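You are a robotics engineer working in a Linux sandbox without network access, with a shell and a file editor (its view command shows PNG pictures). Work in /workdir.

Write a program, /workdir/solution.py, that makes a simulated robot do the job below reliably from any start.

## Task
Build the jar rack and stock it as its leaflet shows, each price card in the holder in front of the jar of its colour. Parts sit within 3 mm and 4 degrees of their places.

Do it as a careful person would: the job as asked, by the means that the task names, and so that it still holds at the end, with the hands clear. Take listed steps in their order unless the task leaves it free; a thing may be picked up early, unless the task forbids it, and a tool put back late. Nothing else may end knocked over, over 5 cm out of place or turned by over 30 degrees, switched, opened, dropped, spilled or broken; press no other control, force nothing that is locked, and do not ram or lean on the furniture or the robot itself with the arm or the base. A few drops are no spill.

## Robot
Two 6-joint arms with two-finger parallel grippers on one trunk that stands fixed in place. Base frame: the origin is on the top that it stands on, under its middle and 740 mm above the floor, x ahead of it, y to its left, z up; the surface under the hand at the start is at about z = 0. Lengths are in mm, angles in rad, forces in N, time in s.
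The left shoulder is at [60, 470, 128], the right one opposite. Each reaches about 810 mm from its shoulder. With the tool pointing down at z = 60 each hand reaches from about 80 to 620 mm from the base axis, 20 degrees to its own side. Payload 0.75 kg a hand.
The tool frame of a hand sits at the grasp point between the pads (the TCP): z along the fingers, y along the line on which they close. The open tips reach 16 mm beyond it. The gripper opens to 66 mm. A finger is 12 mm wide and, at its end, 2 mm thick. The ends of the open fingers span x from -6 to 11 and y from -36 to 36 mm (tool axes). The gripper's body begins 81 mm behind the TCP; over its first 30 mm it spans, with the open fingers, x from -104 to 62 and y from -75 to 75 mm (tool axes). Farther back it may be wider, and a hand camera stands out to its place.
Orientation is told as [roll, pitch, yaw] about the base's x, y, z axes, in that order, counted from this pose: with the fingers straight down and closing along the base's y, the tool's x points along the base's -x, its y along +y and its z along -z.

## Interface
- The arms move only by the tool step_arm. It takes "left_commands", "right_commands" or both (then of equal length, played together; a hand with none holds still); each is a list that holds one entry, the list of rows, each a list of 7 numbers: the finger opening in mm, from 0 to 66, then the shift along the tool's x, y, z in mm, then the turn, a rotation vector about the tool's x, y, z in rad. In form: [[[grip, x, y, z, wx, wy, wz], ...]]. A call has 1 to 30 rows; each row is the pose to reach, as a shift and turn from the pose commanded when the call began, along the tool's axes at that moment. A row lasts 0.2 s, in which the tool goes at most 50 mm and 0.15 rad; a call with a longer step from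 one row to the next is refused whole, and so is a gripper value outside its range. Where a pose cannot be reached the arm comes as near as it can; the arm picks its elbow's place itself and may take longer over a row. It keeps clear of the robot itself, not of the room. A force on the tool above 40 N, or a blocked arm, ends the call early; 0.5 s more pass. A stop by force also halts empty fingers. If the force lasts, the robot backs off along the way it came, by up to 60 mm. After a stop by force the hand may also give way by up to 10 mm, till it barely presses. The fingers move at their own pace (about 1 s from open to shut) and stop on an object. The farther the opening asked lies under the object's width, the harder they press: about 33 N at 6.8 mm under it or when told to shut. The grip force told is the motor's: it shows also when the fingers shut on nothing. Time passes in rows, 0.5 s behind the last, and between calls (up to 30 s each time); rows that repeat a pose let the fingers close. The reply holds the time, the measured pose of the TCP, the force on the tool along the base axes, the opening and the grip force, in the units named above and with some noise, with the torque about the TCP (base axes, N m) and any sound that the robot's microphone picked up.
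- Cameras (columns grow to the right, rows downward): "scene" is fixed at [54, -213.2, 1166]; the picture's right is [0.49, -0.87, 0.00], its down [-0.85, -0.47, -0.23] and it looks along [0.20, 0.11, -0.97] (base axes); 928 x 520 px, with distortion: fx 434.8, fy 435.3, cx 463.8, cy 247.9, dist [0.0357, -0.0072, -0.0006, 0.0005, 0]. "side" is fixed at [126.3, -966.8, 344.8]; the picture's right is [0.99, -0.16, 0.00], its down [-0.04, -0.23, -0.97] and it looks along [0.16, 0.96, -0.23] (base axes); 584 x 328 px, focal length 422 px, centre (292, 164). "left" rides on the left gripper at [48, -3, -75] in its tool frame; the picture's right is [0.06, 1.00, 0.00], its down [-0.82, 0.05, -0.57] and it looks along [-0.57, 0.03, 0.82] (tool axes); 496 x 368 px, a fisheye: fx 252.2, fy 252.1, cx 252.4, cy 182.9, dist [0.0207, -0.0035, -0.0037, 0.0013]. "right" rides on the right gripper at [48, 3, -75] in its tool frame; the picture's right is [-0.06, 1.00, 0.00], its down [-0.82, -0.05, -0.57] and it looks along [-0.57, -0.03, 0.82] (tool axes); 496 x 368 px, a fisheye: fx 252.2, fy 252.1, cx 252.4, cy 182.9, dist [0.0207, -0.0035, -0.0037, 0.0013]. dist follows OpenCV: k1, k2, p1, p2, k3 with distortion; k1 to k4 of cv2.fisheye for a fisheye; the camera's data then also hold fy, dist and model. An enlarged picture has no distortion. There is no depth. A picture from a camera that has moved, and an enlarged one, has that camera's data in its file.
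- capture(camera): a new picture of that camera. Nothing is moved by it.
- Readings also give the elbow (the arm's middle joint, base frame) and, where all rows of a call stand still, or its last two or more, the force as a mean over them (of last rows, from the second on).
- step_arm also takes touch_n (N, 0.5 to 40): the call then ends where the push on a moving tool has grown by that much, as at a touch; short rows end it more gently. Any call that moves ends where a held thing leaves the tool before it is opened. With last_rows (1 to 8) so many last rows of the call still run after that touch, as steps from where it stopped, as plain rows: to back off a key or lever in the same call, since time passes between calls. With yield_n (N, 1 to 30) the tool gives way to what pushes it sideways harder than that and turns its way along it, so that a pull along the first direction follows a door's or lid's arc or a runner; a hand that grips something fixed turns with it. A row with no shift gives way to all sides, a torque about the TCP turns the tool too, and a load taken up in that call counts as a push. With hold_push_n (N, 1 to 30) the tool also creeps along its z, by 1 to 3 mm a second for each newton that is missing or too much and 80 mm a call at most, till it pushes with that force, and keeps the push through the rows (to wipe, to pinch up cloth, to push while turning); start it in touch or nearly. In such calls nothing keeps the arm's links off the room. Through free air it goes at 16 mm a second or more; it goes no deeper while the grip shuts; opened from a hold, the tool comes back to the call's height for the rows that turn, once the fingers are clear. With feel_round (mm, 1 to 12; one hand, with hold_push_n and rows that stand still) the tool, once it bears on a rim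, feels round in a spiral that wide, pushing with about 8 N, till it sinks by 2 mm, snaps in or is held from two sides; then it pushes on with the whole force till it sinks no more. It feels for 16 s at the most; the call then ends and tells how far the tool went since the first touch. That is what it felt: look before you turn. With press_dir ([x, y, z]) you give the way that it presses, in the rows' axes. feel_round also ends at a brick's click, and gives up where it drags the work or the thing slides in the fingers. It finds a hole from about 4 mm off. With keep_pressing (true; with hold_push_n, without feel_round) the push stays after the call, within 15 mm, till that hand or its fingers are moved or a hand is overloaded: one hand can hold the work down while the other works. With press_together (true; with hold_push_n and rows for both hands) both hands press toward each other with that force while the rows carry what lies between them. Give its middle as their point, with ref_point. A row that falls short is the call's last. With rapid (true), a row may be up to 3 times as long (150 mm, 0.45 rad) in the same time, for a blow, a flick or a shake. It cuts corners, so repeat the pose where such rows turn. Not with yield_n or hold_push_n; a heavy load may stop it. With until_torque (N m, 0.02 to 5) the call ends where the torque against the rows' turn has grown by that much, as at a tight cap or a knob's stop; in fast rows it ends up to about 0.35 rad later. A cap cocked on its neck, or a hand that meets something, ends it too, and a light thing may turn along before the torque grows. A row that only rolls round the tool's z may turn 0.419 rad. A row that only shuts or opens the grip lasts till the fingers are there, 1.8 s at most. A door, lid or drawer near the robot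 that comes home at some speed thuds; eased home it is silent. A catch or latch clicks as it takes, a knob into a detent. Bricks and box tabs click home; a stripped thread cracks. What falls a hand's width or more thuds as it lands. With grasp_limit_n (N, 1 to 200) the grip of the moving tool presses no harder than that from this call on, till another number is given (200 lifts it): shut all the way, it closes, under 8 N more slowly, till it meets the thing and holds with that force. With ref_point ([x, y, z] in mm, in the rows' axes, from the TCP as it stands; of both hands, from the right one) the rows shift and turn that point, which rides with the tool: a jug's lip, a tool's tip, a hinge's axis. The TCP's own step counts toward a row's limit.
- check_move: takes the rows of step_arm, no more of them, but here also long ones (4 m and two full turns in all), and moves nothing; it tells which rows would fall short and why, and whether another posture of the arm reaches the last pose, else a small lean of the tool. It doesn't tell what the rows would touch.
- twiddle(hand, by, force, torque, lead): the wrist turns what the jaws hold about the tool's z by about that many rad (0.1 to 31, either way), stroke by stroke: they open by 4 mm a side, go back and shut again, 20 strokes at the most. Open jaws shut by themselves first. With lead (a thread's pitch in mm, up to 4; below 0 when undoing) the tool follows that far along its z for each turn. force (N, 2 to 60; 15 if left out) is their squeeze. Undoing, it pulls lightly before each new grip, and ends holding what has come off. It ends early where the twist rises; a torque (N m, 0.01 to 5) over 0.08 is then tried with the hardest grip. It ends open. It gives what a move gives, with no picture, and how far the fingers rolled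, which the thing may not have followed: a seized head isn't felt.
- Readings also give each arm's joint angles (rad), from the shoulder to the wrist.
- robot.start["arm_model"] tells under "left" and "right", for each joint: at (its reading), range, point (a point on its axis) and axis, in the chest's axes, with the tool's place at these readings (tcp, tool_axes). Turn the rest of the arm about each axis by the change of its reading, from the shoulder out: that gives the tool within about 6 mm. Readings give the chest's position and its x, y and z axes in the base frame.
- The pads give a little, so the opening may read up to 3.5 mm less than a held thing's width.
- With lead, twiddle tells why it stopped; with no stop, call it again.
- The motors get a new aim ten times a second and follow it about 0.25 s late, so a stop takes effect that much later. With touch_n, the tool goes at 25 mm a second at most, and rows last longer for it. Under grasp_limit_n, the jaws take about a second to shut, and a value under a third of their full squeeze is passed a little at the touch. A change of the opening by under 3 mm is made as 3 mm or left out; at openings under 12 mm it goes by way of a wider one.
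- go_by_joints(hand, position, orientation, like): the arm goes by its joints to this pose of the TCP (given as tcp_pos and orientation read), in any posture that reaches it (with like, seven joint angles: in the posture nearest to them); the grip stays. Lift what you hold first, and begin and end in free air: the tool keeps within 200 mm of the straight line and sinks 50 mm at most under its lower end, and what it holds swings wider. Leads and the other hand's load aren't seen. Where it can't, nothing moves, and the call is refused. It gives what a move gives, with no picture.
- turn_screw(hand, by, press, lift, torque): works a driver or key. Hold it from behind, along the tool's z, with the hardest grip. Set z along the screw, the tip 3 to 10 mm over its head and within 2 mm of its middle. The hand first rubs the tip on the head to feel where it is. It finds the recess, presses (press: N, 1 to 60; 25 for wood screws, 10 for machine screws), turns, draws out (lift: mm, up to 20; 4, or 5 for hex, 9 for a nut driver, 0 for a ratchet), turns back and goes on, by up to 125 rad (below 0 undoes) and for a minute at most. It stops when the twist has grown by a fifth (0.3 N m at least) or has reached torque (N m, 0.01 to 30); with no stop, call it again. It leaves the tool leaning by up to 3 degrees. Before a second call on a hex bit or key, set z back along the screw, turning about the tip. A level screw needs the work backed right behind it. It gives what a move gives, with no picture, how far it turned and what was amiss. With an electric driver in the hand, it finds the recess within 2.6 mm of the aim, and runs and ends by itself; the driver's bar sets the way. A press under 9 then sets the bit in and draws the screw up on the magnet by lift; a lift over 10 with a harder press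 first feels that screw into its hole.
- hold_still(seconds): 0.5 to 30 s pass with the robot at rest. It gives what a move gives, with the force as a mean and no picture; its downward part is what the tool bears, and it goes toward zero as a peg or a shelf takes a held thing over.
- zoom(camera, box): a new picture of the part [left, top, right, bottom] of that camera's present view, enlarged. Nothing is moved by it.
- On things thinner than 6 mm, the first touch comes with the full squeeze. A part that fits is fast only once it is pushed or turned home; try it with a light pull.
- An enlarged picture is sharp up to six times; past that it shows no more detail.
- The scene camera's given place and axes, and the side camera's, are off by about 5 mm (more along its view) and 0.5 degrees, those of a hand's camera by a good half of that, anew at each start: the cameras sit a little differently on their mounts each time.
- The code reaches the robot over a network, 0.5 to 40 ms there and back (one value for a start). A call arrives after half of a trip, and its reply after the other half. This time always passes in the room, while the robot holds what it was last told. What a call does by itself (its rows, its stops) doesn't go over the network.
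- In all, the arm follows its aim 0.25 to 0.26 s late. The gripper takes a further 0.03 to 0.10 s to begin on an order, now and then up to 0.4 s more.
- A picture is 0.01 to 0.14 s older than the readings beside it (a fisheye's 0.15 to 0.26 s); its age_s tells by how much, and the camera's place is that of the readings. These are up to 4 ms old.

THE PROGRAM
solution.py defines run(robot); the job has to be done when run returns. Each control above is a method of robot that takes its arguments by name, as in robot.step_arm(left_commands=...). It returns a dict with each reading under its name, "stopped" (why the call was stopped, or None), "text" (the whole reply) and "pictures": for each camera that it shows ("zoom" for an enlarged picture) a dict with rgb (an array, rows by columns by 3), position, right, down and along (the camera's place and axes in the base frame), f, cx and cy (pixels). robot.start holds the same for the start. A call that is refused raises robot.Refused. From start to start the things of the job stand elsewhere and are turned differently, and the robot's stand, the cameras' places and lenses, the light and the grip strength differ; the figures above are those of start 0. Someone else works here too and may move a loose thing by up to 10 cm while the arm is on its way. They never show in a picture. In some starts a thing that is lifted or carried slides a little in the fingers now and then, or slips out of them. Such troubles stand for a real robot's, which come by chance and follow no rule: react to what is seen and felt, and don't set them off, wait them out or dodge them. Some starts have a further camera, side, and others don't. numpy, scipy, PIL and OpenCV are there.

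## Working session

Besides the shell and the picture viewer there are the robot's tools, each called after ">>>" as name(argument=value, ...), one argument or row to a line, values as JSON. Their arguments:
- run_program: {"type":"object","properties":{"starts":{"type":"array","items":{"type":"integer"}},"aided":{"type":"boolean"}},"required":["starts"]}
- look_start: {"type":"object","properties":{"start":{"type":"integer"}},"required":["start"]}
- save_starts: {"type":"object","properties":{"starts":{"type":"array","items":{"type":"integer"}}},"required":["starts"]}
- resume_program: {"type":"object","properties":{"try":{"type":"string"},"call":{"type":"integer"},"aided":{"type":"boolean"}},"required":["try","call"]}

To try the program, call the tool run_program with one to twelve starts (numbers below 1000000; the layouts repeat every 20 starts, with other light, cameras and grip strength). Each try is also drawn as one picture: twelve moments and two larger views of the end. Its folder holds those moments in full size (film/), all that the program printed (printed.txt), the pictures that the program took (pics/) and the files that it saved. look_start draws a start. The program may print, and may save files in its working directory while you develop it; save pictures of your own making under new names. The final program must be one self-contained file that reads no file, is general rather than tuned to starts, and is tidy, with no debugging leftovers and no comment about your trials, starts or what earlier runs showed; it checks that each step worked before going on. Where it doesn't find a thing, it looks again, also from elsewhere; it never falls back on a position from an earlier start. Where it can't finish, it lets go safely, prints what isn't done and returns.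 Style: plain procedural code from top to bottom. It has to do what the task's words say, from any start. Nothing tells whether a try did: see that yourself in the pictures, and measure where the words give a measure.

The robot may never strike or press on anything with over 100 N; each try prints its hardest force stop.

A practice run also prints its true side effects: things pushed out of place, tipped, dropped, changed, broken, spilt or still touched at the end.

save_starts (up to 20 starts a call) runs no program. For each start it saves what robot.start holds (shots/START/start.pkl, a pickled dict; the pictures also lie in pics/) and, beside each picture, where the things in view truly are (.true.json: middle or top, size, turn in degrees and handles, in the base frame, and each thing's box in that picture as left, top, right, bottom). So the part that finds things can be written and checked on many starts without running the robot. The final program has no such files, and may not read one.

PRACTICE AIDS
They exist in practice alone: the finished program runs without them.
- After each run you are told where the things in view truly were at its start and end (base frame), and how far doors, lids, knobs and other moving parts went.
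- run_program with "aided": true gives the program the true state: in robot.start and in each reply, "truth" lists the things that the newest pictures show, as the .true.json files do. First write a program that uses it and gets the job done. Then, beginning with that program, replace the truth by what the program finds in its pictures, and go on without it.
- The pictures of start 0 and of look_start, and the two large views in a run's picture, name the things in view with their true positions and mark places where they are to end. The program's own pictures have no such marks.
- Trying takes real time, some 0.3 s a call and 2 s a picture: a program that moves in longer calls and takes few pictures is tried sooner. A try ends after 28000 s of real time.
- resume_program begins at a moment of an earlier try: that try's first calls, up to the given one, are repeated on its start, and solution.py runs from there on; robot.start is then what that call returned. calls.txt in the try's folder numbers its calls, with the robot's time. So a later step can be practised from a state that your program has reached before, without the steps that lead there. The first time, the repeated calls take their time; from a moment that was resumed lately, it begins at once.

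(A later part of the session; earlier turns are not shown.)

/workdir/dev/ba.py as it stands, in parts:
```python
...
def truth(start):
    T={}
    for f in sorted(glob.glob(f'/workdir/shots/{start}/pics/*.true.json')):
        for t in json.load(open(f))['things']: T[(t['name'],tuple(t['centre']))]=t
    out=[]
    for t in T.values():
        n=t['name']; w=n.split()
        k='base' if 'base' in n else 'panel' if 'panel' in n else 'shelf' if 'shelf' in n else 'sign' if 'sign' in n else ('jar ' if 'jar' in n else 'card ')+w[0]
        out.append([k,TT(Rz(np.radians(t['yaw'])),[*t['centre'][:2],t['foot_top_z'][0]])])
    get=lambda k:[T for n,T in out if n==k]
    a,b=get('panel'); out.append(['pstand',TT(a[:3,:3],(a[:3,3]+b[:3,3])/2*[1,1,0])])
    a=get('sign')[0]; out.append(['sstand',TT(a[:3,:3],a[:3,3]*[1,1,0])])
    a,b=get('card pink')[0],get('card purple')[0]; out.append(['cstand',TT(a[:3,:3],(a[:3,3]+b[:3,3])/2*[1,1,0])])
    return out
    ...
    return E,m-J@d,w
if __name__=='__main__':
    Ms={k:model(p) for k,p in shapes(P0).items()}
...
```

View /workdir/pics/a.png

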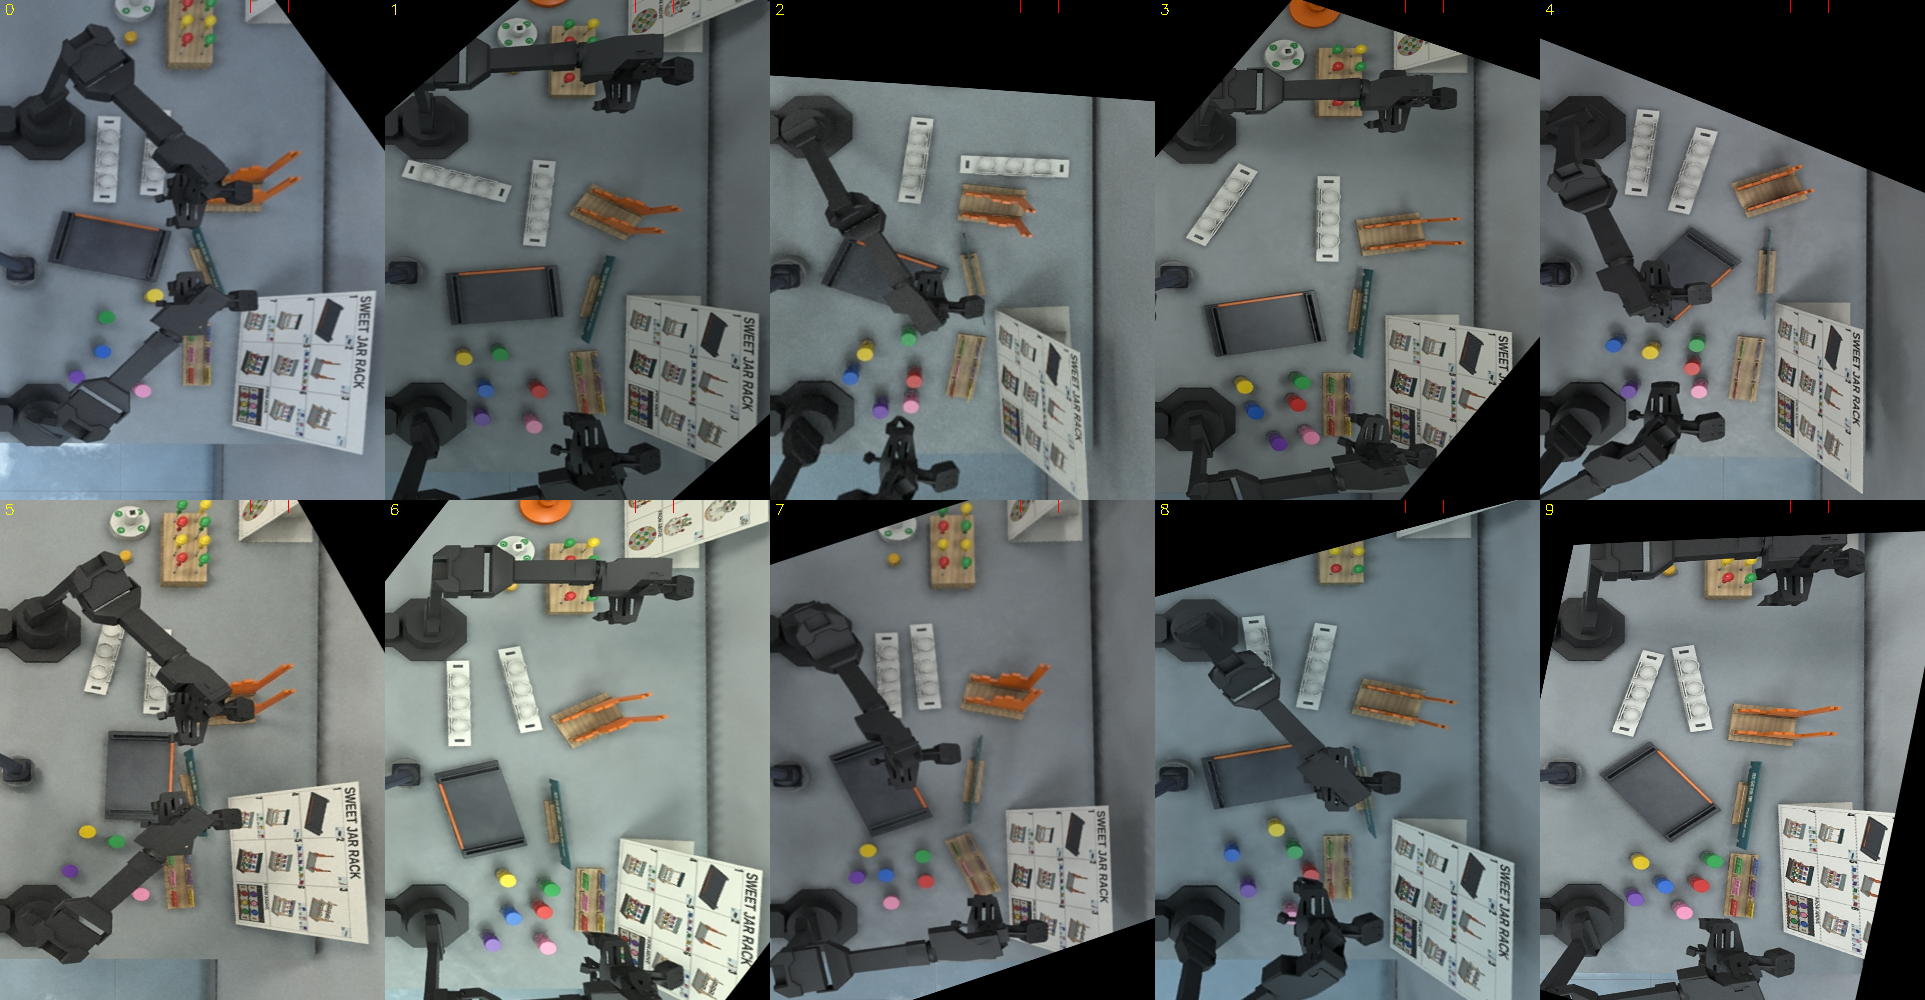

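View /workdir/pics/b.png

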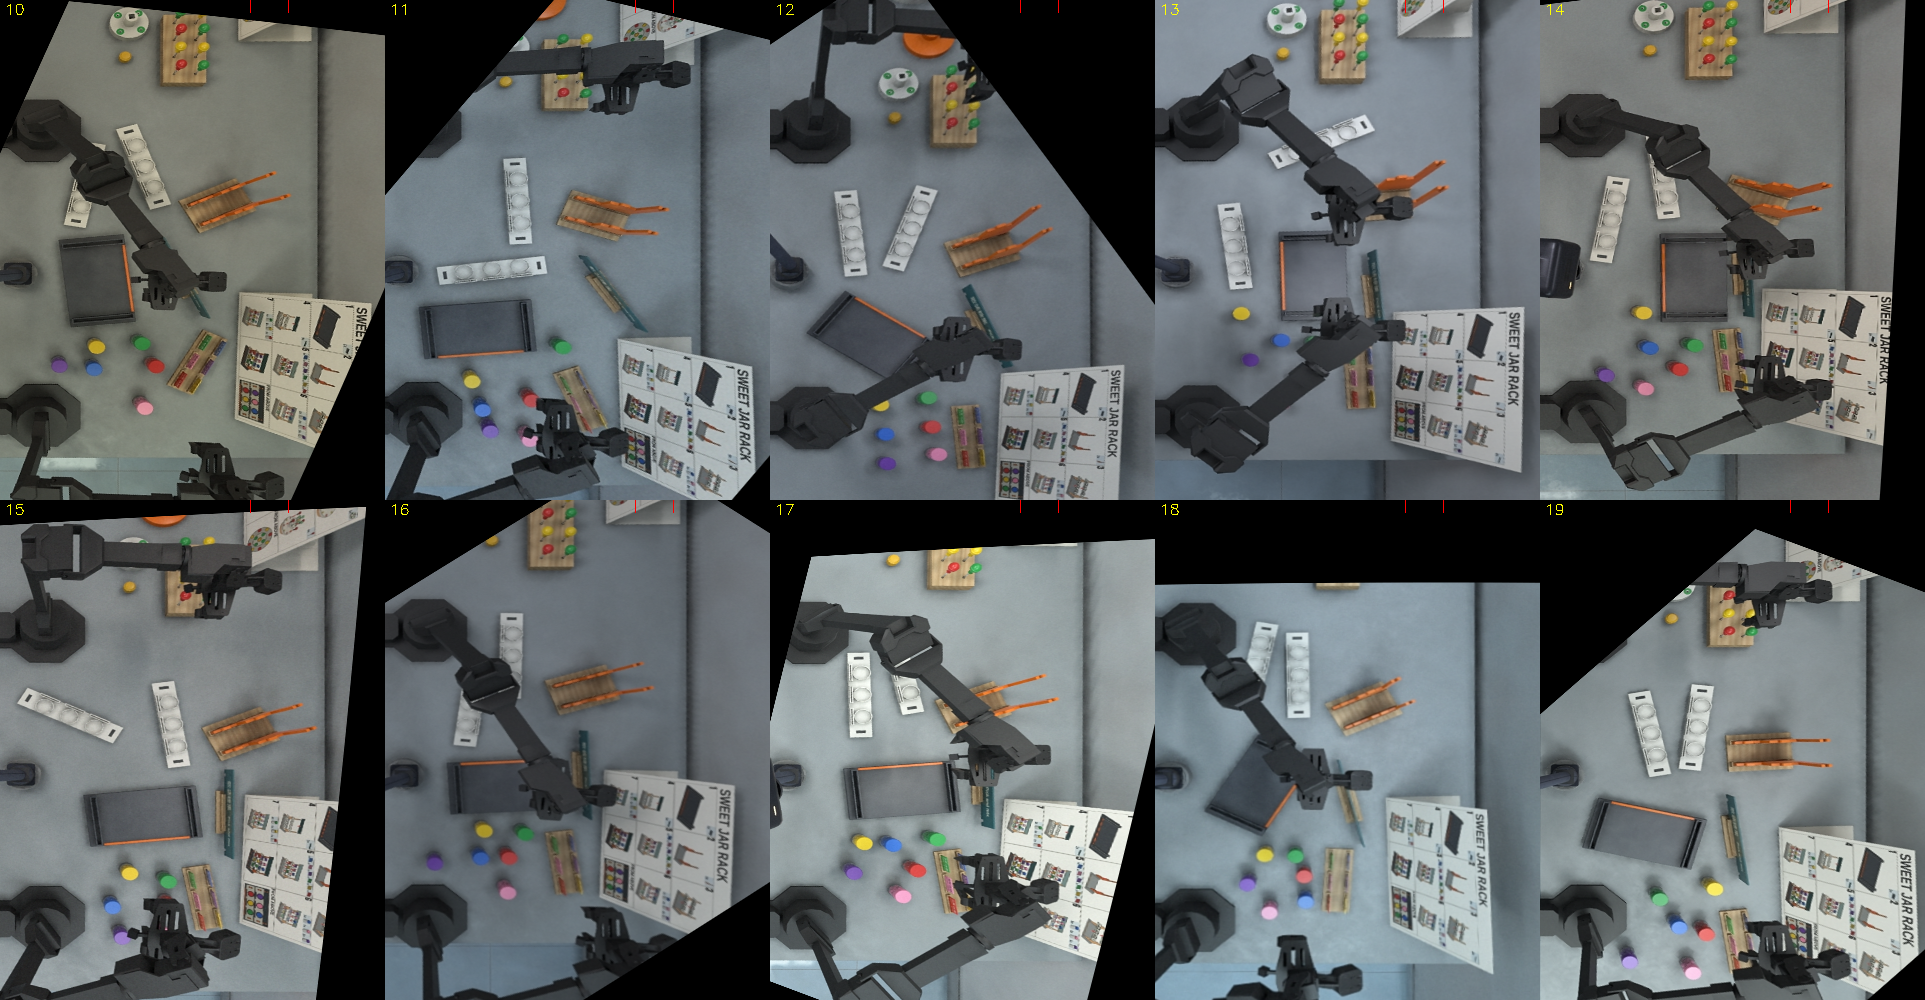

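```bash
mkdir -p /workdir/src; cd /workdir/src; cat > a_core.py <<'E'
"""Builds the sweet jar rack and stocks it, in the order of its leaflet.

One Kalman filter holds the places of the parts, of the cameras and the arms' errors. It is fed
by fitting the parts' edges to pictures. Moves are planned against the same model of the table.
Lengths are in mm, angles in rad. A part's origin is the middle of its foot; its front is -y.
"""
import itertools

import cv2
import numpy as np
from scipy.spatial.distance import cdist
from scipy.spatial.transform import Rotation

SIDE = {'left': -1, 'right': 1}
OTHER = {'left': 'right', 'right': 'left'}
UP = np.array([0., 0., 1.])
DEG = np.pi / 180
RANDOM = np.random.default_rng(0)


class Setback(Exception):
    """A step did not work; the parts are looked for again and the step is tried anew."""


# ---------------------------------------------------------------- geometry

def turn(vector):
    return cv2.Rodrigues(np.array(vector, float))[0]


def turn_of(R):
    return Rotation.from_matrix(R[..., :3, :3]).as_rotvec()


def pose(p=(0, 0, 0), R=np.eye(3)):
    T = np.eye(4)
    T[:3, :3], T[:3, 3] = R, p
    return T


def flat(x, y, z=0, yaw=0):
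    return pose((x, y, z), turn(UP * yaw))


def shifted(T, shift):
    T = T.copy()
    T[..., :3, 3] += shift
    return T


def nudge(d, pivot=np.zeros(3)):
    """The pose change of a turn d[:3] about the pivot and a shift d[3:]."""
    R = turn(d[:3])
    return pose(pivot - R @ pivot + d[3:], R)


def apply(T, points):
    return points @ np.swapaxes(T[..., :3, :3], -1, -2) + T[..., None, :3, 3]


def twist(R, p):
    """Maps a small turn and shift at p, along the axes R, to a turn and shift at the origin."""
    return np.block([[R, np.zeros((3, 3))], [np.cross(p, R.T).T, R]])


def spin(axis, angles, offset=(0, 0, 0)):
    T = np.tile(pose(offset), (len(angles), 1, 1))
    i, j = (axis + 1) % 3, (axis + 2) % 3
    T[:, i, i] = T[:, j, j] = np.cos(angles)
    T[:, j, i], T[:, i, j] = np.sin(angles), -np.sin(angles)
    return T


inv, norm = np.linalg.inv, np.linalg.norm


# ---------------------------------------------------------------- the parts

COLOURS = {'orange': (225, 105, 25), 'teal': (30, 95, 100), 'wood': (190, 160, 115),
           'red': (205, 45, 50), 'yellow': (240, 205, 40), 'green': (45, 165, 80),
           'blue': (45, 105, 215), 'purple': (115, 60, 180), 'pink': (240, 140, 195)}
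GREYS = {'white': 3, 'table': 2, 'dark': 1, 'glass': 0}
MATERIALS = list(COLOURS) + list(GREYS)
UPPER_ROW, LOWER_ROW = ('purple', 'pink', 'blue'), ('red', 'yellow', 'green')
SOCKET_X, BASE_TOP, SHELF_TOP, PITCH, RING_Y, HOLDER_Y = 122.1, 14.1, 7.2, 72, 5.1, -24.6
STEPS = {LOWER_ROW: (-43.6, 33.8), UPPER_ROW: (20.4, 87.8)}


def prism(outline, axis, low, high, material):
    """A convex piece: its planes, and its edges with the normals of the faces that meet there."""
    A, B = (np.insert(np.array(outline, float), axis, level, 1) for level in sorted((low, high)))
    A1, B1, n, along = np.roll(A, -1, 0), np.roll(B, -1, 0), len(A), np.eye(3)[axis]
    sides = np.cross(A1 - A, along)
    sides *= (np.sign((sides * (A - A.mean(0))).sum(1)) / norm(sides, axis=1))[:, None]
    normals = np.vstack([sides, -along, along])
    return dict(normal=normals, offset=(normals * np.vstack([A, A[0], B[0]])).sum(1),
                start=np.vstack([A, B, A]), end=np.vstack([A1, B1, B]), face1=np.vstack([sides] * 3),
                face2=np.vstack([[-along] * n, [along] * n, np.roll(sides, 1, 0)]),
                low=A.min(0)[None], high=B.max(0)[None], material=[MATERIALS.index(material)])


def box(x0, x1, y0, y1, z0, z1, material):
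    return prism([(x0, y0), (x1, y0), (x1, y1), (x0, y1)], 2, z0, z1, material)


def disc(x, y, radius, z0, z1, material):
    a = np.arange(24) * np.pi / 12
    return prism(np.c_[x + radius * np.cos(a), y + radius * np.sin(a)], 2, z0, z1, material)


def socket(x, y, half_x, half_y, wall, funnel, z0, z1, material):
    return [prism([(c + s * h, z0), (c + s * (h + wall), z0), (c + s * (h + wall), z1),
                   (c + s * (h + funnel), z1), (c + s * h, z1 - 1.5 * funnel)],
                  axis, c2 - h2 - wall, c2 + h2 + wall, material)
            for s in (-1, 1) for axis, c, h, c2, h2 in ((1, x, half_x, y, half_y), (0, y, half_y, x, half_x))]


def tab(y0, y1, z0, z1, bevel):
    outline = [(y0, z0), (y1, z0), (y1, z1 - bevel), (y1 - bevel, z1), (y0 + bevel, z1), (y0, z1 - bevel)]
    return prism(outline, 0, -4, 4, 'orange')


def shape(pieces):
    """Joins convex pieces, and sets sample points along their edges every 1.5 mm."""
    S = {key: np.concatenate([p[key] for p in pieces]) for key in pieces[0]}
    planes = np.array([len(p['offset']) for p in pieces])
    length = norm(S['end'] - S['start'], axis=1)
    counts = np.maximum(1, (length / 1.5).astype(int))
    edge = np.repeat(np.arange(len(counts)), counts)
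    part = np.concatenate([(np.arange(c) + 0.5) / c for c in counts])
    span = (S['end'] - S['start'])[edge]
    S.update(first=np.cumsum(planes) - planes, piece=np.repeat(np.arange(len(pieces)), planes),
             point=S['start'][edge] + span * part[:, None], tangent=span / length[edge, None],
             face1=S['face1'][edge], face2=S['face2'][edge], inset=np.minimum(part, 1 - part) * length[edge],
             paint=np.repeat(S['material'], 3 * (planes - 2))[edge], rank=np.arange(len(edge)) * 0.618034 % 1,
             bounds=np.array([S['low'].min(0), S['high'].max(0)]))
    hull, gaps = [], norm(S['point'], axis=1) + 100
    while gaps.max() > 13:
        hull.append(S['point'][gaps.argmax()])
        gaps = np.minimum(gaps, norm(S['point'] - hull[-1], axis=1))
    S['hull'] = np.array(hull)
    return S


def make_shapes():
    base = [box(-145, 145, -85.4, 85.4, 0, BASE_TOP, 'dark'), box(-110, 110, -82.6, -76, BASE_TOP, 17, 'orange')]
    panel = [box(-4, 4, -75, 75, 0, 33.8, 'orange'), box(-4, 4, -11.4, 75, 33.8, 87.8, 'orange'),
             box(-4, 4, 52.8, 75, 87.8, 164.8, 'orange'), tab(52.8, 61.2, 164.8, 187, 2.5), tab(66.5, 75, 164.8, 187, 2.5)]
    panel += [tab(y - 12, y + 12, z, z + 14, 3) for y, z in STEPS.values()]
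    shelf = [box(-117.2, 117.2, -29, 29, 0, SHELF_TOP, 'white')]
    sign = [box(-140, 140, -1.9, 1.9, 9.6, 55, 'teal'), box(-117.3, 117.3, -1.9, 1.9, 0, 9.6, 'teal')]
    panel_stand = [box(-59.8, 59.8, -82.7, 82.7, 0, 10, 'wood')]
    for s in (-1, 1):
        base += socket(s * SOCKET_X, 0, 4.1, 75.1, 4.3, 1.6, BASE_TOP, 30, 'dark')
        shelf += [box(s * 126.8, s * 140, -29, 29, 0, SHELF_TOP, 'white')]
        shelf += [box(s * 117.2, s * 126.8, t * 12.8, t * 29, 0, SHELF_TOP, 'white') for t in (-1, 1)]
        sign += [box(s * 126.7, s * 140, -1.9, 1.9, 0, 9.6, 'teal')]
        panel_stand += socket(s * 35, 0, 4.5, 75.5, 3.8, 1.5, 10, 26.2, 'wood')
    card_stand = [box(-102.7, 102.7, -33.7, 33.7, 0, 8, 'wood')]
    for s in (-1, 0, 1):
        shelf += [disc(s * PITCH, RING_Y, 24.1, SHELF_TOP, 13.5, 'white')]
        shelf += socket(s * PITCH, HOLDER_Y, 25.5, 1.2, 3.1, 0.9, SHELF_TOP, 17.5, 'white')
        card_stand += [box(s * 68 - 29, s * 68 + 29, y - 4.5, y + 4.5, 8, 17.6, 'wood') for y in (-21, 21)]
    pieces = {'base': base, 'panel': panel, 'shelf': shelf, 'sign': sign, 'panel stand': panel_stand,
              'sign stand': [box(-70, 70, -21.9, 21.9, 0, 8, 'wood'), box(-60, 60, -13.3, 13.3, 8, 22.5, 'wood')],
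              'card stand': card_stand}
    for colour in UPPER_ROW + LOWER_ROW:
        pieces[colour + ' jar'] = [disc(0, 0, 20.3, 47.4, 60, colour), disc(0, 0, 20, 0, 47.4, 'glass')]
        pieces[colour + ' card'] = [box(-24.9, 24.9, -0.8, 0.8, 0, 34, colour)]
    shapes = {name: shape(p) for name, p in pieces.items()}
    for name in ('panel', 'shelf'):
        shapes[name + ' 1'] = shapes[name + ' 2'] = shapes.pop(name)
    return shapes


SHAPES = make_shapes()


def kind(name):
    return name if 'stand' in name else next(k for k in ('base', 'panel', 'shelf', 'sign', 'card', 'jar') if k in name)


def make_seats():
    """The leaflet's steps in order: each a list of (parts that may go there, pose on the base)."""
    shelves = {row: flat(0, y, BASE_TOP + z) for row, (y, z) in STEPS.items()}

    def stock(row, what, y):
        return [((colour + ' ' + what,), shelves[row] @ flat((i - 1) * PITCH, y, SHELF_TOP))
                for i, colour in enumerate(row)]

    return [[(('panel 1', 'panel 2'), flat(s * SOCKET_X, 0, BASE_TOP)) for s in (-1, 1)],
            [(('shelf 1', 'shelf 2'), shelves[LOWER_ROW])], [(('shelf 1', 'shelf 2'), shelves[UPPER_ROW])],
            [(('sign',), flat(0, 63.85, BASE_TOP + 155.2))],
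            stock(UPPER_ROW, 'card', HOLDER_Y) + stock(LOWER_ROW, 'card', HOLDER_Y),
            stock(UPPER_ROW, 'jar', RING_Y), stock(LOWER_ROW, 'jar', RING_Y)]


SEATS = make_seats()

# Per kind of part: its width in the fingers, the opening for taking it, how deep it sits in its
# seat, where it is brought first (seen from the seat), and how far it is lifted when taken.
WIDTH = {'panel': 8, 'shelf': 58, 'sign': 4, 'card': 1.6, 'jar': 40.6}
OPENING = {'panel': 26, 'shelf': 66, 'sign': 24, 'card': 17, 'jar': 58}
DEPTH = {'panel': 16, 'shelf': 14, 'sign': 31.7, 'card': 10.3, 'jar': 6.3}
ENTRY = {'panel': (0, 0, 50), 'shelf': (0, -20, 50), 'sign': (0, 0, 62), 'card': (0, 0, 42), 'jar': (0, 0, 62)}
LIFT = {'panel': 55, 'shelf': 55, 'sign': 50, 'card': 55, 'jar': 80}


# ---------------------------------------------------------------- the filter's state

ARM_ERRORS = {'foot': [0.015] * 3 + [3] * 3, 'joints': [0.015, 0.02, 0.025, 0.05, 0.05, 0.05],
              'tool': [0.004] * 3 + [0.6] * 3, 'play': [0.004] * 3 + [0.8] * 3, 'camera': [0.008] * 3 + [3] * 3}
BLOCKS = ['scene'] + [hand + ' ' + error for hand in SIDE for error in ARM_ERRORS] + list(SHAPES)
AT = {name: slice(6 * i, 6 * i + 6) for i, name in enumerate(BLOCKS)}
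STATE = np.zeros(6 * len(BLOCKS))
COVARIANCE = np.eye(len(STATE))
THINGS = {}  # name -> its parent (None, a hand or a thing), its pose there, and the pivot of its errors
ARMS = {}  # hand -> its readings, its last command and its camera's data


def reset(block, sigma):
    at = AT[block]
    STATE[at] = COVARIANCE[at] = COVARIANCE[:, at] = 0
    COVARIANCE[at, at] = np.diag(np.square(sigma))


def loosen(block, sigma):
    COVARIANCE[AT[block], AT[block]] += np.diag(np.square(sigma))


def put(name, parent, local, sigma):
    THINGS[name] = dict(parent=parent, local=local, pivot=np.zeros(3) if parent in SIDE else local[:3, 3])
    reset(name, sigma)


def held_by(hand):
    return next((name for name, thing in THINGS.items() if thing['parent'] == hand), None)


def locate(name):
    """The pose of a thing or a hand, and how it moves with the filter's state."""
    J = np.zeros((6, len(STATE)))
    if name is None:
        return np.eye(4), J
    if name in SIDE:
        arm = ARMS[name]
        frames = links(name, arm['q'])[0]
        T = frames[5] @ inv(chain(name, arm['q'])[0, 5]) @ arm['read']
        J[:, AT[name + ' foot']] = twist(np.eye(3), shoulder(name))
        J[:, AT[name + ' tool']] = J[:, AT[name + ' play']] = twist(T[:3, :3], T[:3, 3])
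        for i, (F, axis) in enumerate(zip(frames, AXES)):
            J[:, AT[name + ' joints'].start + i] = twist(F[:3, :3], F[:3, 3])[:, axis] * (SIDE[name] if axis == 2 else 1)
        return T, J
    thing = THINGS[name]
    T, J = locate(thing['parent'])
    J[:, AT[name]] = twist(T[:3, :3], apply(T, thing['pivot'][None])[0])
    return T @ nudge(STATE[AT[name]], thing['pivot']) @ thing['local'], J


def where(name):
    if name in THINGS:
        thing = THINGS[name]
        return where(thing['parent']) @ nudge(STATE[AT[name]], thing['pivot']) @ thing['local']
    return locate(name)[0]


# ---------------------------------------------------------------- the arms

AXES = (2, 1, 1, 2, 1, 2)
UPPER_ARM, ELBOW_BEND, FOREARM, WRIST = 305.94, 0.1974, 300., 199.8
LOW = np.array([-2.2, -1.7, 0.4, -2.9, 0.25, -2.9])
HIGH = np.array([2.2, 1.19, 2.95, 2.9, 2.1, 2.9])
HAND_DOWN = np.diag([-1., 1., -1.])


def shoulder(hand):
    return np.array([60., -470. * SIDE[hand], 128.])


def chain(hand, Q):
    """The six link frames for each row of joint angles, as the motors tell them."""
    elbow = UPPER_ARM * np.array([np.sin(ELBOW_BEND), 0, np.cos(ELBOW_BEND)])
    frames = [np.eye(4)]
    for q, axis, offset in zip(np.atleast_2d(Q).T, AXES, (shoulder(hand), 0, elbow, UP * FOREARM, 0, UP * WRIST)):
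        frames.append(frames[-1] @ spin(axis, q * (SIDE[hand] if axis == 2 else 1), offset))
    return np.stack(frames[1:], 1)


def arm_errors(hand):
    foot, joints, tool, play = (STATE[AT[hand + ' ' + error]] for error in ('foot', 'joints', 'tool', 'play'))
    return nudge(foot, shoulder(hand)), joints, nudge(tool + play)


def links(hand, Q):
    """The link frames as they truly lie."""
    foot, joints, tool = arm_errors(hand)
    frames = foot @ chain(hand, Q + joints)
    frames[:, 5] = frames[:, 5] @ tool
    return frames


def solve(hand, poses):
    """Joint readings that bring the hand truly to each pose, and whether they are within reach."""
    foot, joints, tool = arm_errors(hand)
    T = inv(foot) @ np.reshape(poses, (-1, 4, 4)) @ inv(tool)
    w = T[:, :3, 3] - T[:, :3, 2] * WRIST - shoulder(hand)
    heading = np.arctan2(w[:, 1], w[:, 0])
    bend = np.arccos(np.clip(((w * w).sum(1) - UPPER_ARM ** 2 - FOREARM ** 2) / (2 * UPPER_ARM * FOREARM), -1, 1))
    lift = np.arctan2(norm(w[:, :2], axis=1), w[:, 2]) - np.arctan2(np.sin(bend), UPPER_ARM / FOREARM + np.cos(bend))
    M = np.swapaxes(spin(2, heading) @ spin(1, lift + bend), 1, 2) @ T
    s = SIDE[hand]
    Q = np.c_[s * heading, lift - ELBOW_BEND, bend + ELBOW_BEND, s * np.arctan2(M[:, 1, 2], M[:, 0, 2]),
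              np.arccos(M[:, 2, 2].clip(-1, 1)), s * np.arctan2(M[:, 2, 1], -M[:, 2, 0])] - joints
    return Q, ((Q > LOW) & (Q < HIGH)).all(1) & (bend > 0.2)


def balls(xs, ys, zs, radius):
    return [(x, y, z, radius) for x in xs for y in ys for z in zs]


FINGER = np.array(balls((-3, 2, 7), [1.2], [14], 2) + balls((-4, 1, 6), [2], [7], 3) + balls((-5, 0, 6), [4], [-1], 4.5)
                  + balls((-7, 6), [7], [-11], 7) + balls((-9, 6), [10], [-22], 10) + balls((-11, 7), [13], [-35], 12)
                  + balls((-15, 0, 14), [14], (-50, -66), 13))
PALM = np.array(balls((-18, 15), np.arange(-70, 71, 10), [-86], 5) + balls((-8, 6), np.arange(-60, 61, 20), [-97], 15)
                + balls((32, 47), (-6, 6), [-90], 16) + balls([-9], [0], [-120], 32)
                + balls((-52, -72, -92), [0], [-118], 26) + balls([0], [0], (-160, -200), 42))
UPPER_BALLS = np.array(balls([0], [0], (70, 140, 210), 48) + balls([15], [0], [290], 62))
FOREARM_BALLS = np.array(balls([0], [0], [0], 55) + balls([0], [0], np.arange(60, 271, 35), 36))


def hand_balls(gap):
    finger = FINGER + [0, gap / 2, 0, 0]
    return np.vstack([finger, finger * [1, -1, 1, 1], PALM])


def arm_balls(frames, gap, load=np.zeros((0, 3))):
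    """Middles and radii of the balls that stand for an arm: upper arm, forearm, hand, load."""
    groups = ((1, UPPER_BALLS), (2, FOREARM_BALLS), (5, hand_balls(gap)), (5, np.c_[load, np.zeros(len(load))]))
    return (np.concatenate([apply(frames[:, link], b[:, :3]) for link, b in groups], 1),
            np.concatenate([b[:, 3] for _, b in groups]))


def present_balls(hand):
    middles, radii = arm_balls(links(hand, ARMS[hand]['q']), ARMS[hand]['gap'])
    return middles[0], radii
E
cat > c_plan.py <<'E'


# ---------------------------------------------------------------- keeping clear

def fixture(low, high, T=np.eye(4)):
    return dict(low=np.array([low]), high=np.array([high]), bounds=np.array([low, high])), T


# The camera's pole, the arms' feet, the wall, the leaflet, and the things of the next workplace.
ROOM = [fixture((-60, -35, 0), (35, 35, 1200)), fixture((-60, -45, 0), (48, 45, 60)),
        fixture((750, -1500, 0), (900, 1500, 1200)), fixture((530, 600, 0), (750, 1500, 340)),
        fixture((0, -800, 0), (300, -60, 340), pose((545, 0, 0), turn((0, 0.25, 0)))),
        fixture((200, 585, 0), (750, 1500, 130))]
ROOM += [fixture((-200, y - half, 0), (60 + half, y + half, top)) for y in (-470, 470) for half, top in ((85, 22), (48, 165))]


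def scenery(without=()):
    return ROOM + [(SHAPES[name], where(name)) for name in THINGS if name not in without]


def distance(middles, radii, bodies):
    """The least distance of each set of balls from the bodies, up to 40 mm."""
    least = np.full(len(middles), 40.)
    for S, T in bodies:
        local = (middles - T[:3, 3]) @ T[:3, :3]
        row, ball = np.nonzero(np.maximum(S['bounds'][0] - local, local - S['bounds'][1]).max(2) < radii + 40)
        if len(row):
            out = np.maximum(S['low'] - local[row, ball, None], local[row, ball, None] - S['high'])
            gaps = norm(out.clip(0), axis=2) + out.max(2).clip(None, 0)
            np.minimum.at(least, row, gaps.min(1) - radii[ball])
    return least


def apart(middles, radii, others, other_radii):
    gaps = cdist(middles.reshape(-1, 3), others) - other_radii
    return (gaps.min(1).reshape(len(middles), -1) - radii).min(1)


def clearance(hand, Q, gap, bodies, load=np.zeros((0, 3)), other=None, floor=0):
    """How far the arm and its load keep from the bodies, the table, itself and the other arm."""
    middles, radii = arm_balls(links(hand, Q), gap, load)
    upper, arm = len(UPPER_BALLS), len(UPPER_BALLS) + len(FOREARM_BALLS)
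    least = np.minimum(distance(middles[:, upper:], radii[upper:], bodies), (middles[..., 2] - radii).min(1) - floor)
    outer = np.r_[arm:len(radii)][radii[arm:] < 30]
    own = norm(middles[:, outer, None] - middles[:, None, :arm - 2], axis=3) - radii[outer, None] - radii[:arm - 2]
    least = np.minimum(least, own.min((1, 2)) + 5)
    if other is not None:
        near = other[1] > 6
        least = np.minimum(least, apart(middles, radii, other[0][near], other[1][near]) - 5)
    return least


def load_of(hand):
    name = held_by(hand)
    return apply(inv(where(hand)) @ where(name), SHAPES[name]['hull']) if name else np.zeros((0, 3))


def between(q0, q1, step):
    count = int(np.ceil(np.abs((q1 - q0) * [600, 550, 450, 260, 260, 150]).sum() / step)) + 1
    return np.linspace(q0, q1, count + 1)


def find_path(hand, goal):
    """Joint angles from here to the goal, well clear of everything (two growing trees)."""
    start, gap, load = ARMS[hand]['q'], ARMS[hand]['gap'], load_of(hand)
    bodies, other = scenery([held_by(hand)]), present_balls(OTHER[hand])
    ends = np.array([start, goal])
    end_room = clearance(hand, ends, gap, bodies, load, other, 45) - 1.5
    end_points = apply(links(hand, ends)[:, 5], np.vstack([np.eye(3) * 100, -UP * 200]))

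    def free(q0, q1):
        Q = between(q0, q1, 22)
        points = apply(links(hand, Q)[:, 5], np.vstack([np.eye(3) * 100, -UP * 200]))
        away = norm(points[:, None] - end_points, axis=3).max(2)
        need = np.minimum(26, (end_room + 0.2 * away).min(1))
        return all((clearance(hand, Q[k], gap, bodies, load, other, 45) > need[k]).all()
                   for k in (np.s_[2::5], np.arange(len(Q)) % 5 != 2) if len(Q[k]))

    trees = [[(start, [start])], [(goal, [goal])]]
    path = [start, goal] if free(start, goal) else None
    for attempt in range(500):
        if path:
            break
        tree, far = trees[attempt % 2], trees[1 - attempt % 2]
        if attempt < 8:
            raised, ok = solve(hand, shifted(links(hand, tree[0][0])[0, 5], UP * 45 * (1 + attempt // 2)))
            aim = raised[0].clip(LOW, HIGH)
        else:
            aim = (start + (goal - start) * RANDOM.random() + RANDOM.normal([0, -0.3, -0.1, 0, 0, 0], 0.45)).clip(LOW, HIGH)
        q, way = min(tree, key=lambda node: norm(node[0] - aim))
        aim = q + (aim - q) * min(1, RANDOM.uniform(0.25, 1) / (norm(aim - q) + 1e-9))
        if free(q, aim):
            tree.append((aim, way + [aim]))
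            for q, rest in sorted(far, key=lambda node: norm(node[0] - aim))[:2]:
                if not path and free(aim, q):
                    path = (way + [aim] + rest[::-1])[::1 - 2 * (attempt % 2)]
    if not path:
        return None
    short = [0]
    while short[-1] < len(path) - 1:
        short.append(next(j for j in range(len(path) - 1, short[-1], -1)
                          if j == short[-1] + 1 or free(path[short[-1]], path[j])))
    return [path[i] for i in short]


# ---------------------------------------------------------------- choosing grips

def make_grips(name):
    """Poses of the hand on a part, with a cost for each that grows with its lean and its offset."""
    x, y = np.eye(3)[:2]
    spots = {'panel': [((0, 20, 70), x, 0), ((0, 5, 66), x, 0.2), ((0, 38, 72), x, 0.3), ((0, 62, 72), x, 0.8),
                       ((0, 64, 110), x, 1.2), ((0, 64, 150), x, 1.6)],
             'shelf': [((0, 0, 10), y, 0), ((-PITCH, 0, 10), y, 3), ((PITCH, 0, 10), y, 3)],
             'sign': [((s, 0, 38), y, abs(s) / 40) for s in (0, -25, 25, -50, 50)],
             'card': [((s, 0, z), y, abs(s) / 20 + (z - 24) / 8) for s in (0, -13, 13) for z in (24, 29)],
             'jar': [((0, 0, 49), turn(UP * a) @ x, 0) for a in np.arange(12) * 15 * DEG]}[kind(name)]
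    leans = {'panel': 75, 'shelf': 45, 'sign': 60, 'card': 53, 'jar': 53}[kind(name)]
    grips, costs = [], []
    for (spot, closing, cost), lean, flip in itertools.product(spots, np.arange(-10, 11) * 7.5, (1, -1)):
        along = turn(closing * lean * DEG) @ -UP
        grip = pose(spot - 7 * along, np.c_[np.cross(closing * flip, along), closing * flip, along])
        if abs(lean) <= leans and distance(apply(grip, PALM[:, :3])[None], PALM[:, 3], [(SHAPES[name], np.eye(4))])[0] > 7:
            grips.append(grip)
            costs.append(cost + (lean / 35) ** 2)
    return np.array(grips), np.array(costs)


GRIPS = {kind(name): make_grips(name) for name in ('panel 1', 'shelf 1', 'sign', 'red card', 'red jar')}
BACK_OFF = pose((0, 0, -45))


def way_cost(hand, name, ways, bodies, other=None):
    """The cost of ways (candidates by steps by hand poses): infinite where blocked or out of reach."""
    Q, ok = solve(hand, ways)
    Q, ok = Q.reshape(*ways.shape[:2], 6), ok.reshape(ways.shape[:2]).all(1)
    cost = np.full(len(ways), np.inf)
    if ok.any():
        room = clearance(hand, Q[ok].reshape(-1, 6), OPENING[kind(name)], bodies, other=other, floor=-6)
        room = room.reshape(ok.sum(), -1).min(1)
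        limit = np.minimum(Q[ok] - LOW, HIGH - Q[ok]).min((1, 2))
        cost[ok] = 4 * np.exp(-room / 4) + 3 * np.exp(-limit / 0.07)
        cost[ok] += np.where((room > 0.5) & (np.ptp(Q[ok], axis=1).max(1) < 1), 0, np.inf)
    return cost


def take_cost(hand, name, T, grips):
    """The cost of taking a part that stands at T with each of the grips."""
    at, lift = T @ grips, UP * LIFT[kind(name)]
    ways = np.stack([at @ BACK_OFF, at @ pose((0, 0, -20)), at, shifted(at, lift / 2), shifted(at, lift)], 1)
    return way_cost(hand, name, ways, scenery([name]))


def stations(name, seat):
    """A part's poses on its way into a seat: brought there, hovering, and home."""
    k = kind(name)
    lean = nudge(np.array([3 * DEG if k == 'card' else 0, 0, 0, 0, 0, 0]))
    return np.array([seat @ pose(shift) @ lean for shift in (ENTRY[k], UP * (DEPTH[k] + 5), 0)])


def turned_seats(name, seat):
    return [seat @ flat(0, 0, 0, a) for a in (np.arange(24) * 15 * DEG if kind(name) == 'jar' else [0])]


def seat_cost(hand, name, seat, grips):
    """The cost of seating a part with each of the grips, and the best turn of the seat for each."""
    seats = np.array(turned_seats(name, seat))
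    at = stations(name, np.eye(4))[None, None] 
    at = seats[None, :, None] @ at @ grips[:, None, None]
    ways = np.concatenate([at, at[:, :, 2:] @ BACK_OFF], 2).reshape(-1, 4, 4, 4)
    _, first, same = np.unique(ways[:, 2].round(1).reshape(-1, 16) + 0., axis=0, return_index=True, return_inverse=True)
    cost = way_cost(hand, name, ways[first], scenery([name]))[same].reshape(len(grips), -1)
    return cost.min(1), seats[cost.argmin(1)]
E
cat > /workdir/dev/feas.py <<'E'
import sys,time,glob,json
exec(open('/workdir/src/a_core.py').read()+open('/workdir/src/c_plan.py').read())
np.set_printoptions(linewidth=200,suppress=True,precision=1)
def truth(start):
    T={}
    for f in sorted(glob.glob(f'/workdir/shots/{start}/pics/*.true.json')):
        for t in json.load(open(f))['things']: T[(t['name'],tuple(t['centre']))]=t
    out={}
    for t in T.values():
        n=t['name']; w=n.split()
        k='base' if 'base' in n else 'panel' if 'panel' in n else 'shelf' if 'shelf' in n else 'sign' if 'sign' in n else w[0]+(' jar' if 'jar' in n else ' card')
        if k in('panel','shelf'): k+=' 2' if k+' 1' in out else ' 1'
        out[k]=flat(*t['centre'][:2],t['foot_top_z'][0],t['yaw']*DEG)
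    mid=lambda a,b:pose((out[a][:3,3]+out[b][:3,3])/2*[1,1,0],out[a][:3,:3])
    out['panel stand']=mid('panel 1','panel 2'); out['sign stand']=mid('sign','sign'); out['card stand']=mid('pink card','purple card')
    out['blue card']=out['card stand']@flat(-68,21,8)
    return out
if __name__=='__main__':
  print({k:len(v[0]) for k,v in GRIPS.items()},{k:len(S['hull']) for k,S in SHAPES.items()})
  for s in range(20):
    THINGS.clear(); t0=time.time()
    for n,T in truth(s).items(): put(n,None,T,[1]*6)
    line=''; used=set()
    for step in SEATS:
        for names,local in step:
            seat=where('base')@local; res=[]
            for n in names:
                if n in used: continue
                G,c=GRIPS[kind(n)]
                tk={h:take_cost(h,n,where(n),G) if n in THINGS else np.zeros(len(G)) for h in SIDE}; st={h:seat_cost(h,n,seat,G)[0] for h in SIDE}
                res.append((min((c+tk[h]+st[h]).min() for h in SIDE),min((c+tk[h]).min()+(c+st[OTHER[h]]).min() for h in SIDE),min((c+tk[h]).min() for h in SIDE),n))
            d,ho,tk,n=min(res)
            used.add(n); put(n,'base',local,[1]*6)
            line+=' %s%s'%(kind(n)[:2],'%.0f'%d if d<8 else '[%.0f/%.0f/%.0f]'%(d,ho,tk))
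    print(s,line,'%.0fs'%(time.time()-t0),flush=True)
E
cd /workdir/dev; python3 feas.py
```

```text
{'panel': 144, 'shelf': 74, 'sign': 110, 'card': 180, 'jar': 360} {'base': 180, 'sign': 42, 'panel stand': 115, 'sign stand': 45, 'card stand': 77, 'purple jar': 33, 'purple card': 8, 'pink jar': 33, 'pink card': 8, 'blue jar': 33, 'blue card': 8, 'red jar': 33, 'red card': 8, 'yellow jar': 33, 'yellow card': 8, 'green jar': 33, 'green card': 8, 'panel 1': 51, 'panel 2': 51, 'shelf 1': 85, 'shelf 2': 85}
0  pa0 pa1 sh1 sh1 si[inf/2/0] ca[inf/2/1] ca[inf/2/1] ca[inf/2/1] ca[inf/2/1] ca[inf/2/1] ca[inf/2/1] ja[inf/0/0] ja[inf/0/0] ja0 ja[inf/0/0] ja[inf/0/0] ja[inf/0/0] 7s
1  pa1 pa1 sh1 sh[inf/1/1] si0 ca3 ca2 ca2 ca1 ca4 ca1 ja0 ja0 ja0 ja0 ja0 ja0 7s
2  pa1 pa1 sh1 sh1 si1 ca2 ca2 ca2 ca2 ca5 ca2 ja0 ja0 ja0 ja0 ja0 ja0 7s
3  pa1 pa1 sh[inf/1/1] sh[inf/1/1] si0 ca2 ca2 ca2 ca1 ca1 ca1 ja0 ja0 ja0 ja0 ja0 ja0 6s
4  pa[inf/1/0] pa3 sh2 sh1 si[inf/2/2] ca3 ca2 ca[inf/7/4] ca1 ca1 ca1 ja0 ja0 ja1 ja0 ja0 ja1 6s
5  pa[inf/1/0] pa0 sh1 sh1 si[inf/0/0] ca2 ca2 ca[inf/2/1] ca1 ca1 ca2 ja0 ja1 ja0 ja0 ja1 ja[inf/0/0] 7s
6  pa1 pa5 sh1 sh2 si0 ca2 ca2 ca3 ca1 ca1 ca1 ja0 ja0 ja0 ja0 ja0 ja0 8s
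7  pa[inf/1/1] pa1 sh1 sh1 si2 ca2 ca2 ca2 ca1 ca2 ca1 ja0 ja0 ja0 ja0 ja0 ja1 7s
8  pa1 pa3 sh1 sh1 si0 ca3 ca2 ca2 ca2 ca1 ca1 ja1 ja0 ja0 ja1 ja0 ja0 8s
9  pa[inf/1/0] pa0 sh1 sh1 si0 ca2 ca2 ca2 ca1 ca1 ca1 ja0 ja0 ja0 ja0 ja0 ja0 7s
10  pa[inf/1/0] pa0 sh1 sh1 si1 ca2 ca2 ca[inf/3/2] ca1 ca1 ca1 ja0 ja0 ja0 ja0 ja0 ja1 8s
11  pa[inf/2/1] pa[inf/1/1] sh1 sh[inf/1/1] si[inf/2/2] ca2 ca2 ca2 ca1 ca3 ca1 ja0 ja0 ja0 ja0 ja0 ja0 7s
12  pa3 pa1 sh1 sh2 si0 ca2 ca2 ca2 ca1 ca1 ca1 ja0 ja0 ja0 ja0 ja0 ja0 8s
13  pa0 pa[inf/1/0] sh1 sh1 si3 ca[inf/2/1] ca2 ca2 ca1 ca1 ca1 ja1 ja1 ja0 ja1 ja0 ja0 7s
14  pa1 pa[inf/1/1] sh1 sh1 si1 ca4 ca2 ca2 ca1 ca1 ca1 ja1 ja0 ja0 ja0 ja0 ja0 8s
15  pa[inf/1/0] pa[inf/3/2] sh[inf/1/1] sh[inf/1/1] si[inf/inf/inf] ca2 ca2 ca2 ca1 ca2 ca1 ja0 ja0 ja0 ja0 ja0 ja0 7s
16  pa0 pa1 sh1 sh2 si1 ca2 ca2 ca2 ca1 ca1 ca1 ja1 ja0 ja0 ja0 ja0 ja0 9s
17  pa1 pa1 sh1 sh3 si[inf/2/2] ca3 ca2 ca2 ca2 ca1 ca1 ja1 ja0 ja0 ja1 ja0 ja0 8s
18  pa[inf/1/0] pa0 sh1 sh1 si1 ca2 ca2 ca3 ca1 ca1 ca1 ja0 ja0 ja0 ja0 ja0 ja0 8s
19  pa8 pa1 sh1 sh3 si0 ca2 ca2 ca2 ca1 ca1 ca1 ja0 ja0 ja0 ja0 ja0 ja0 7s
```

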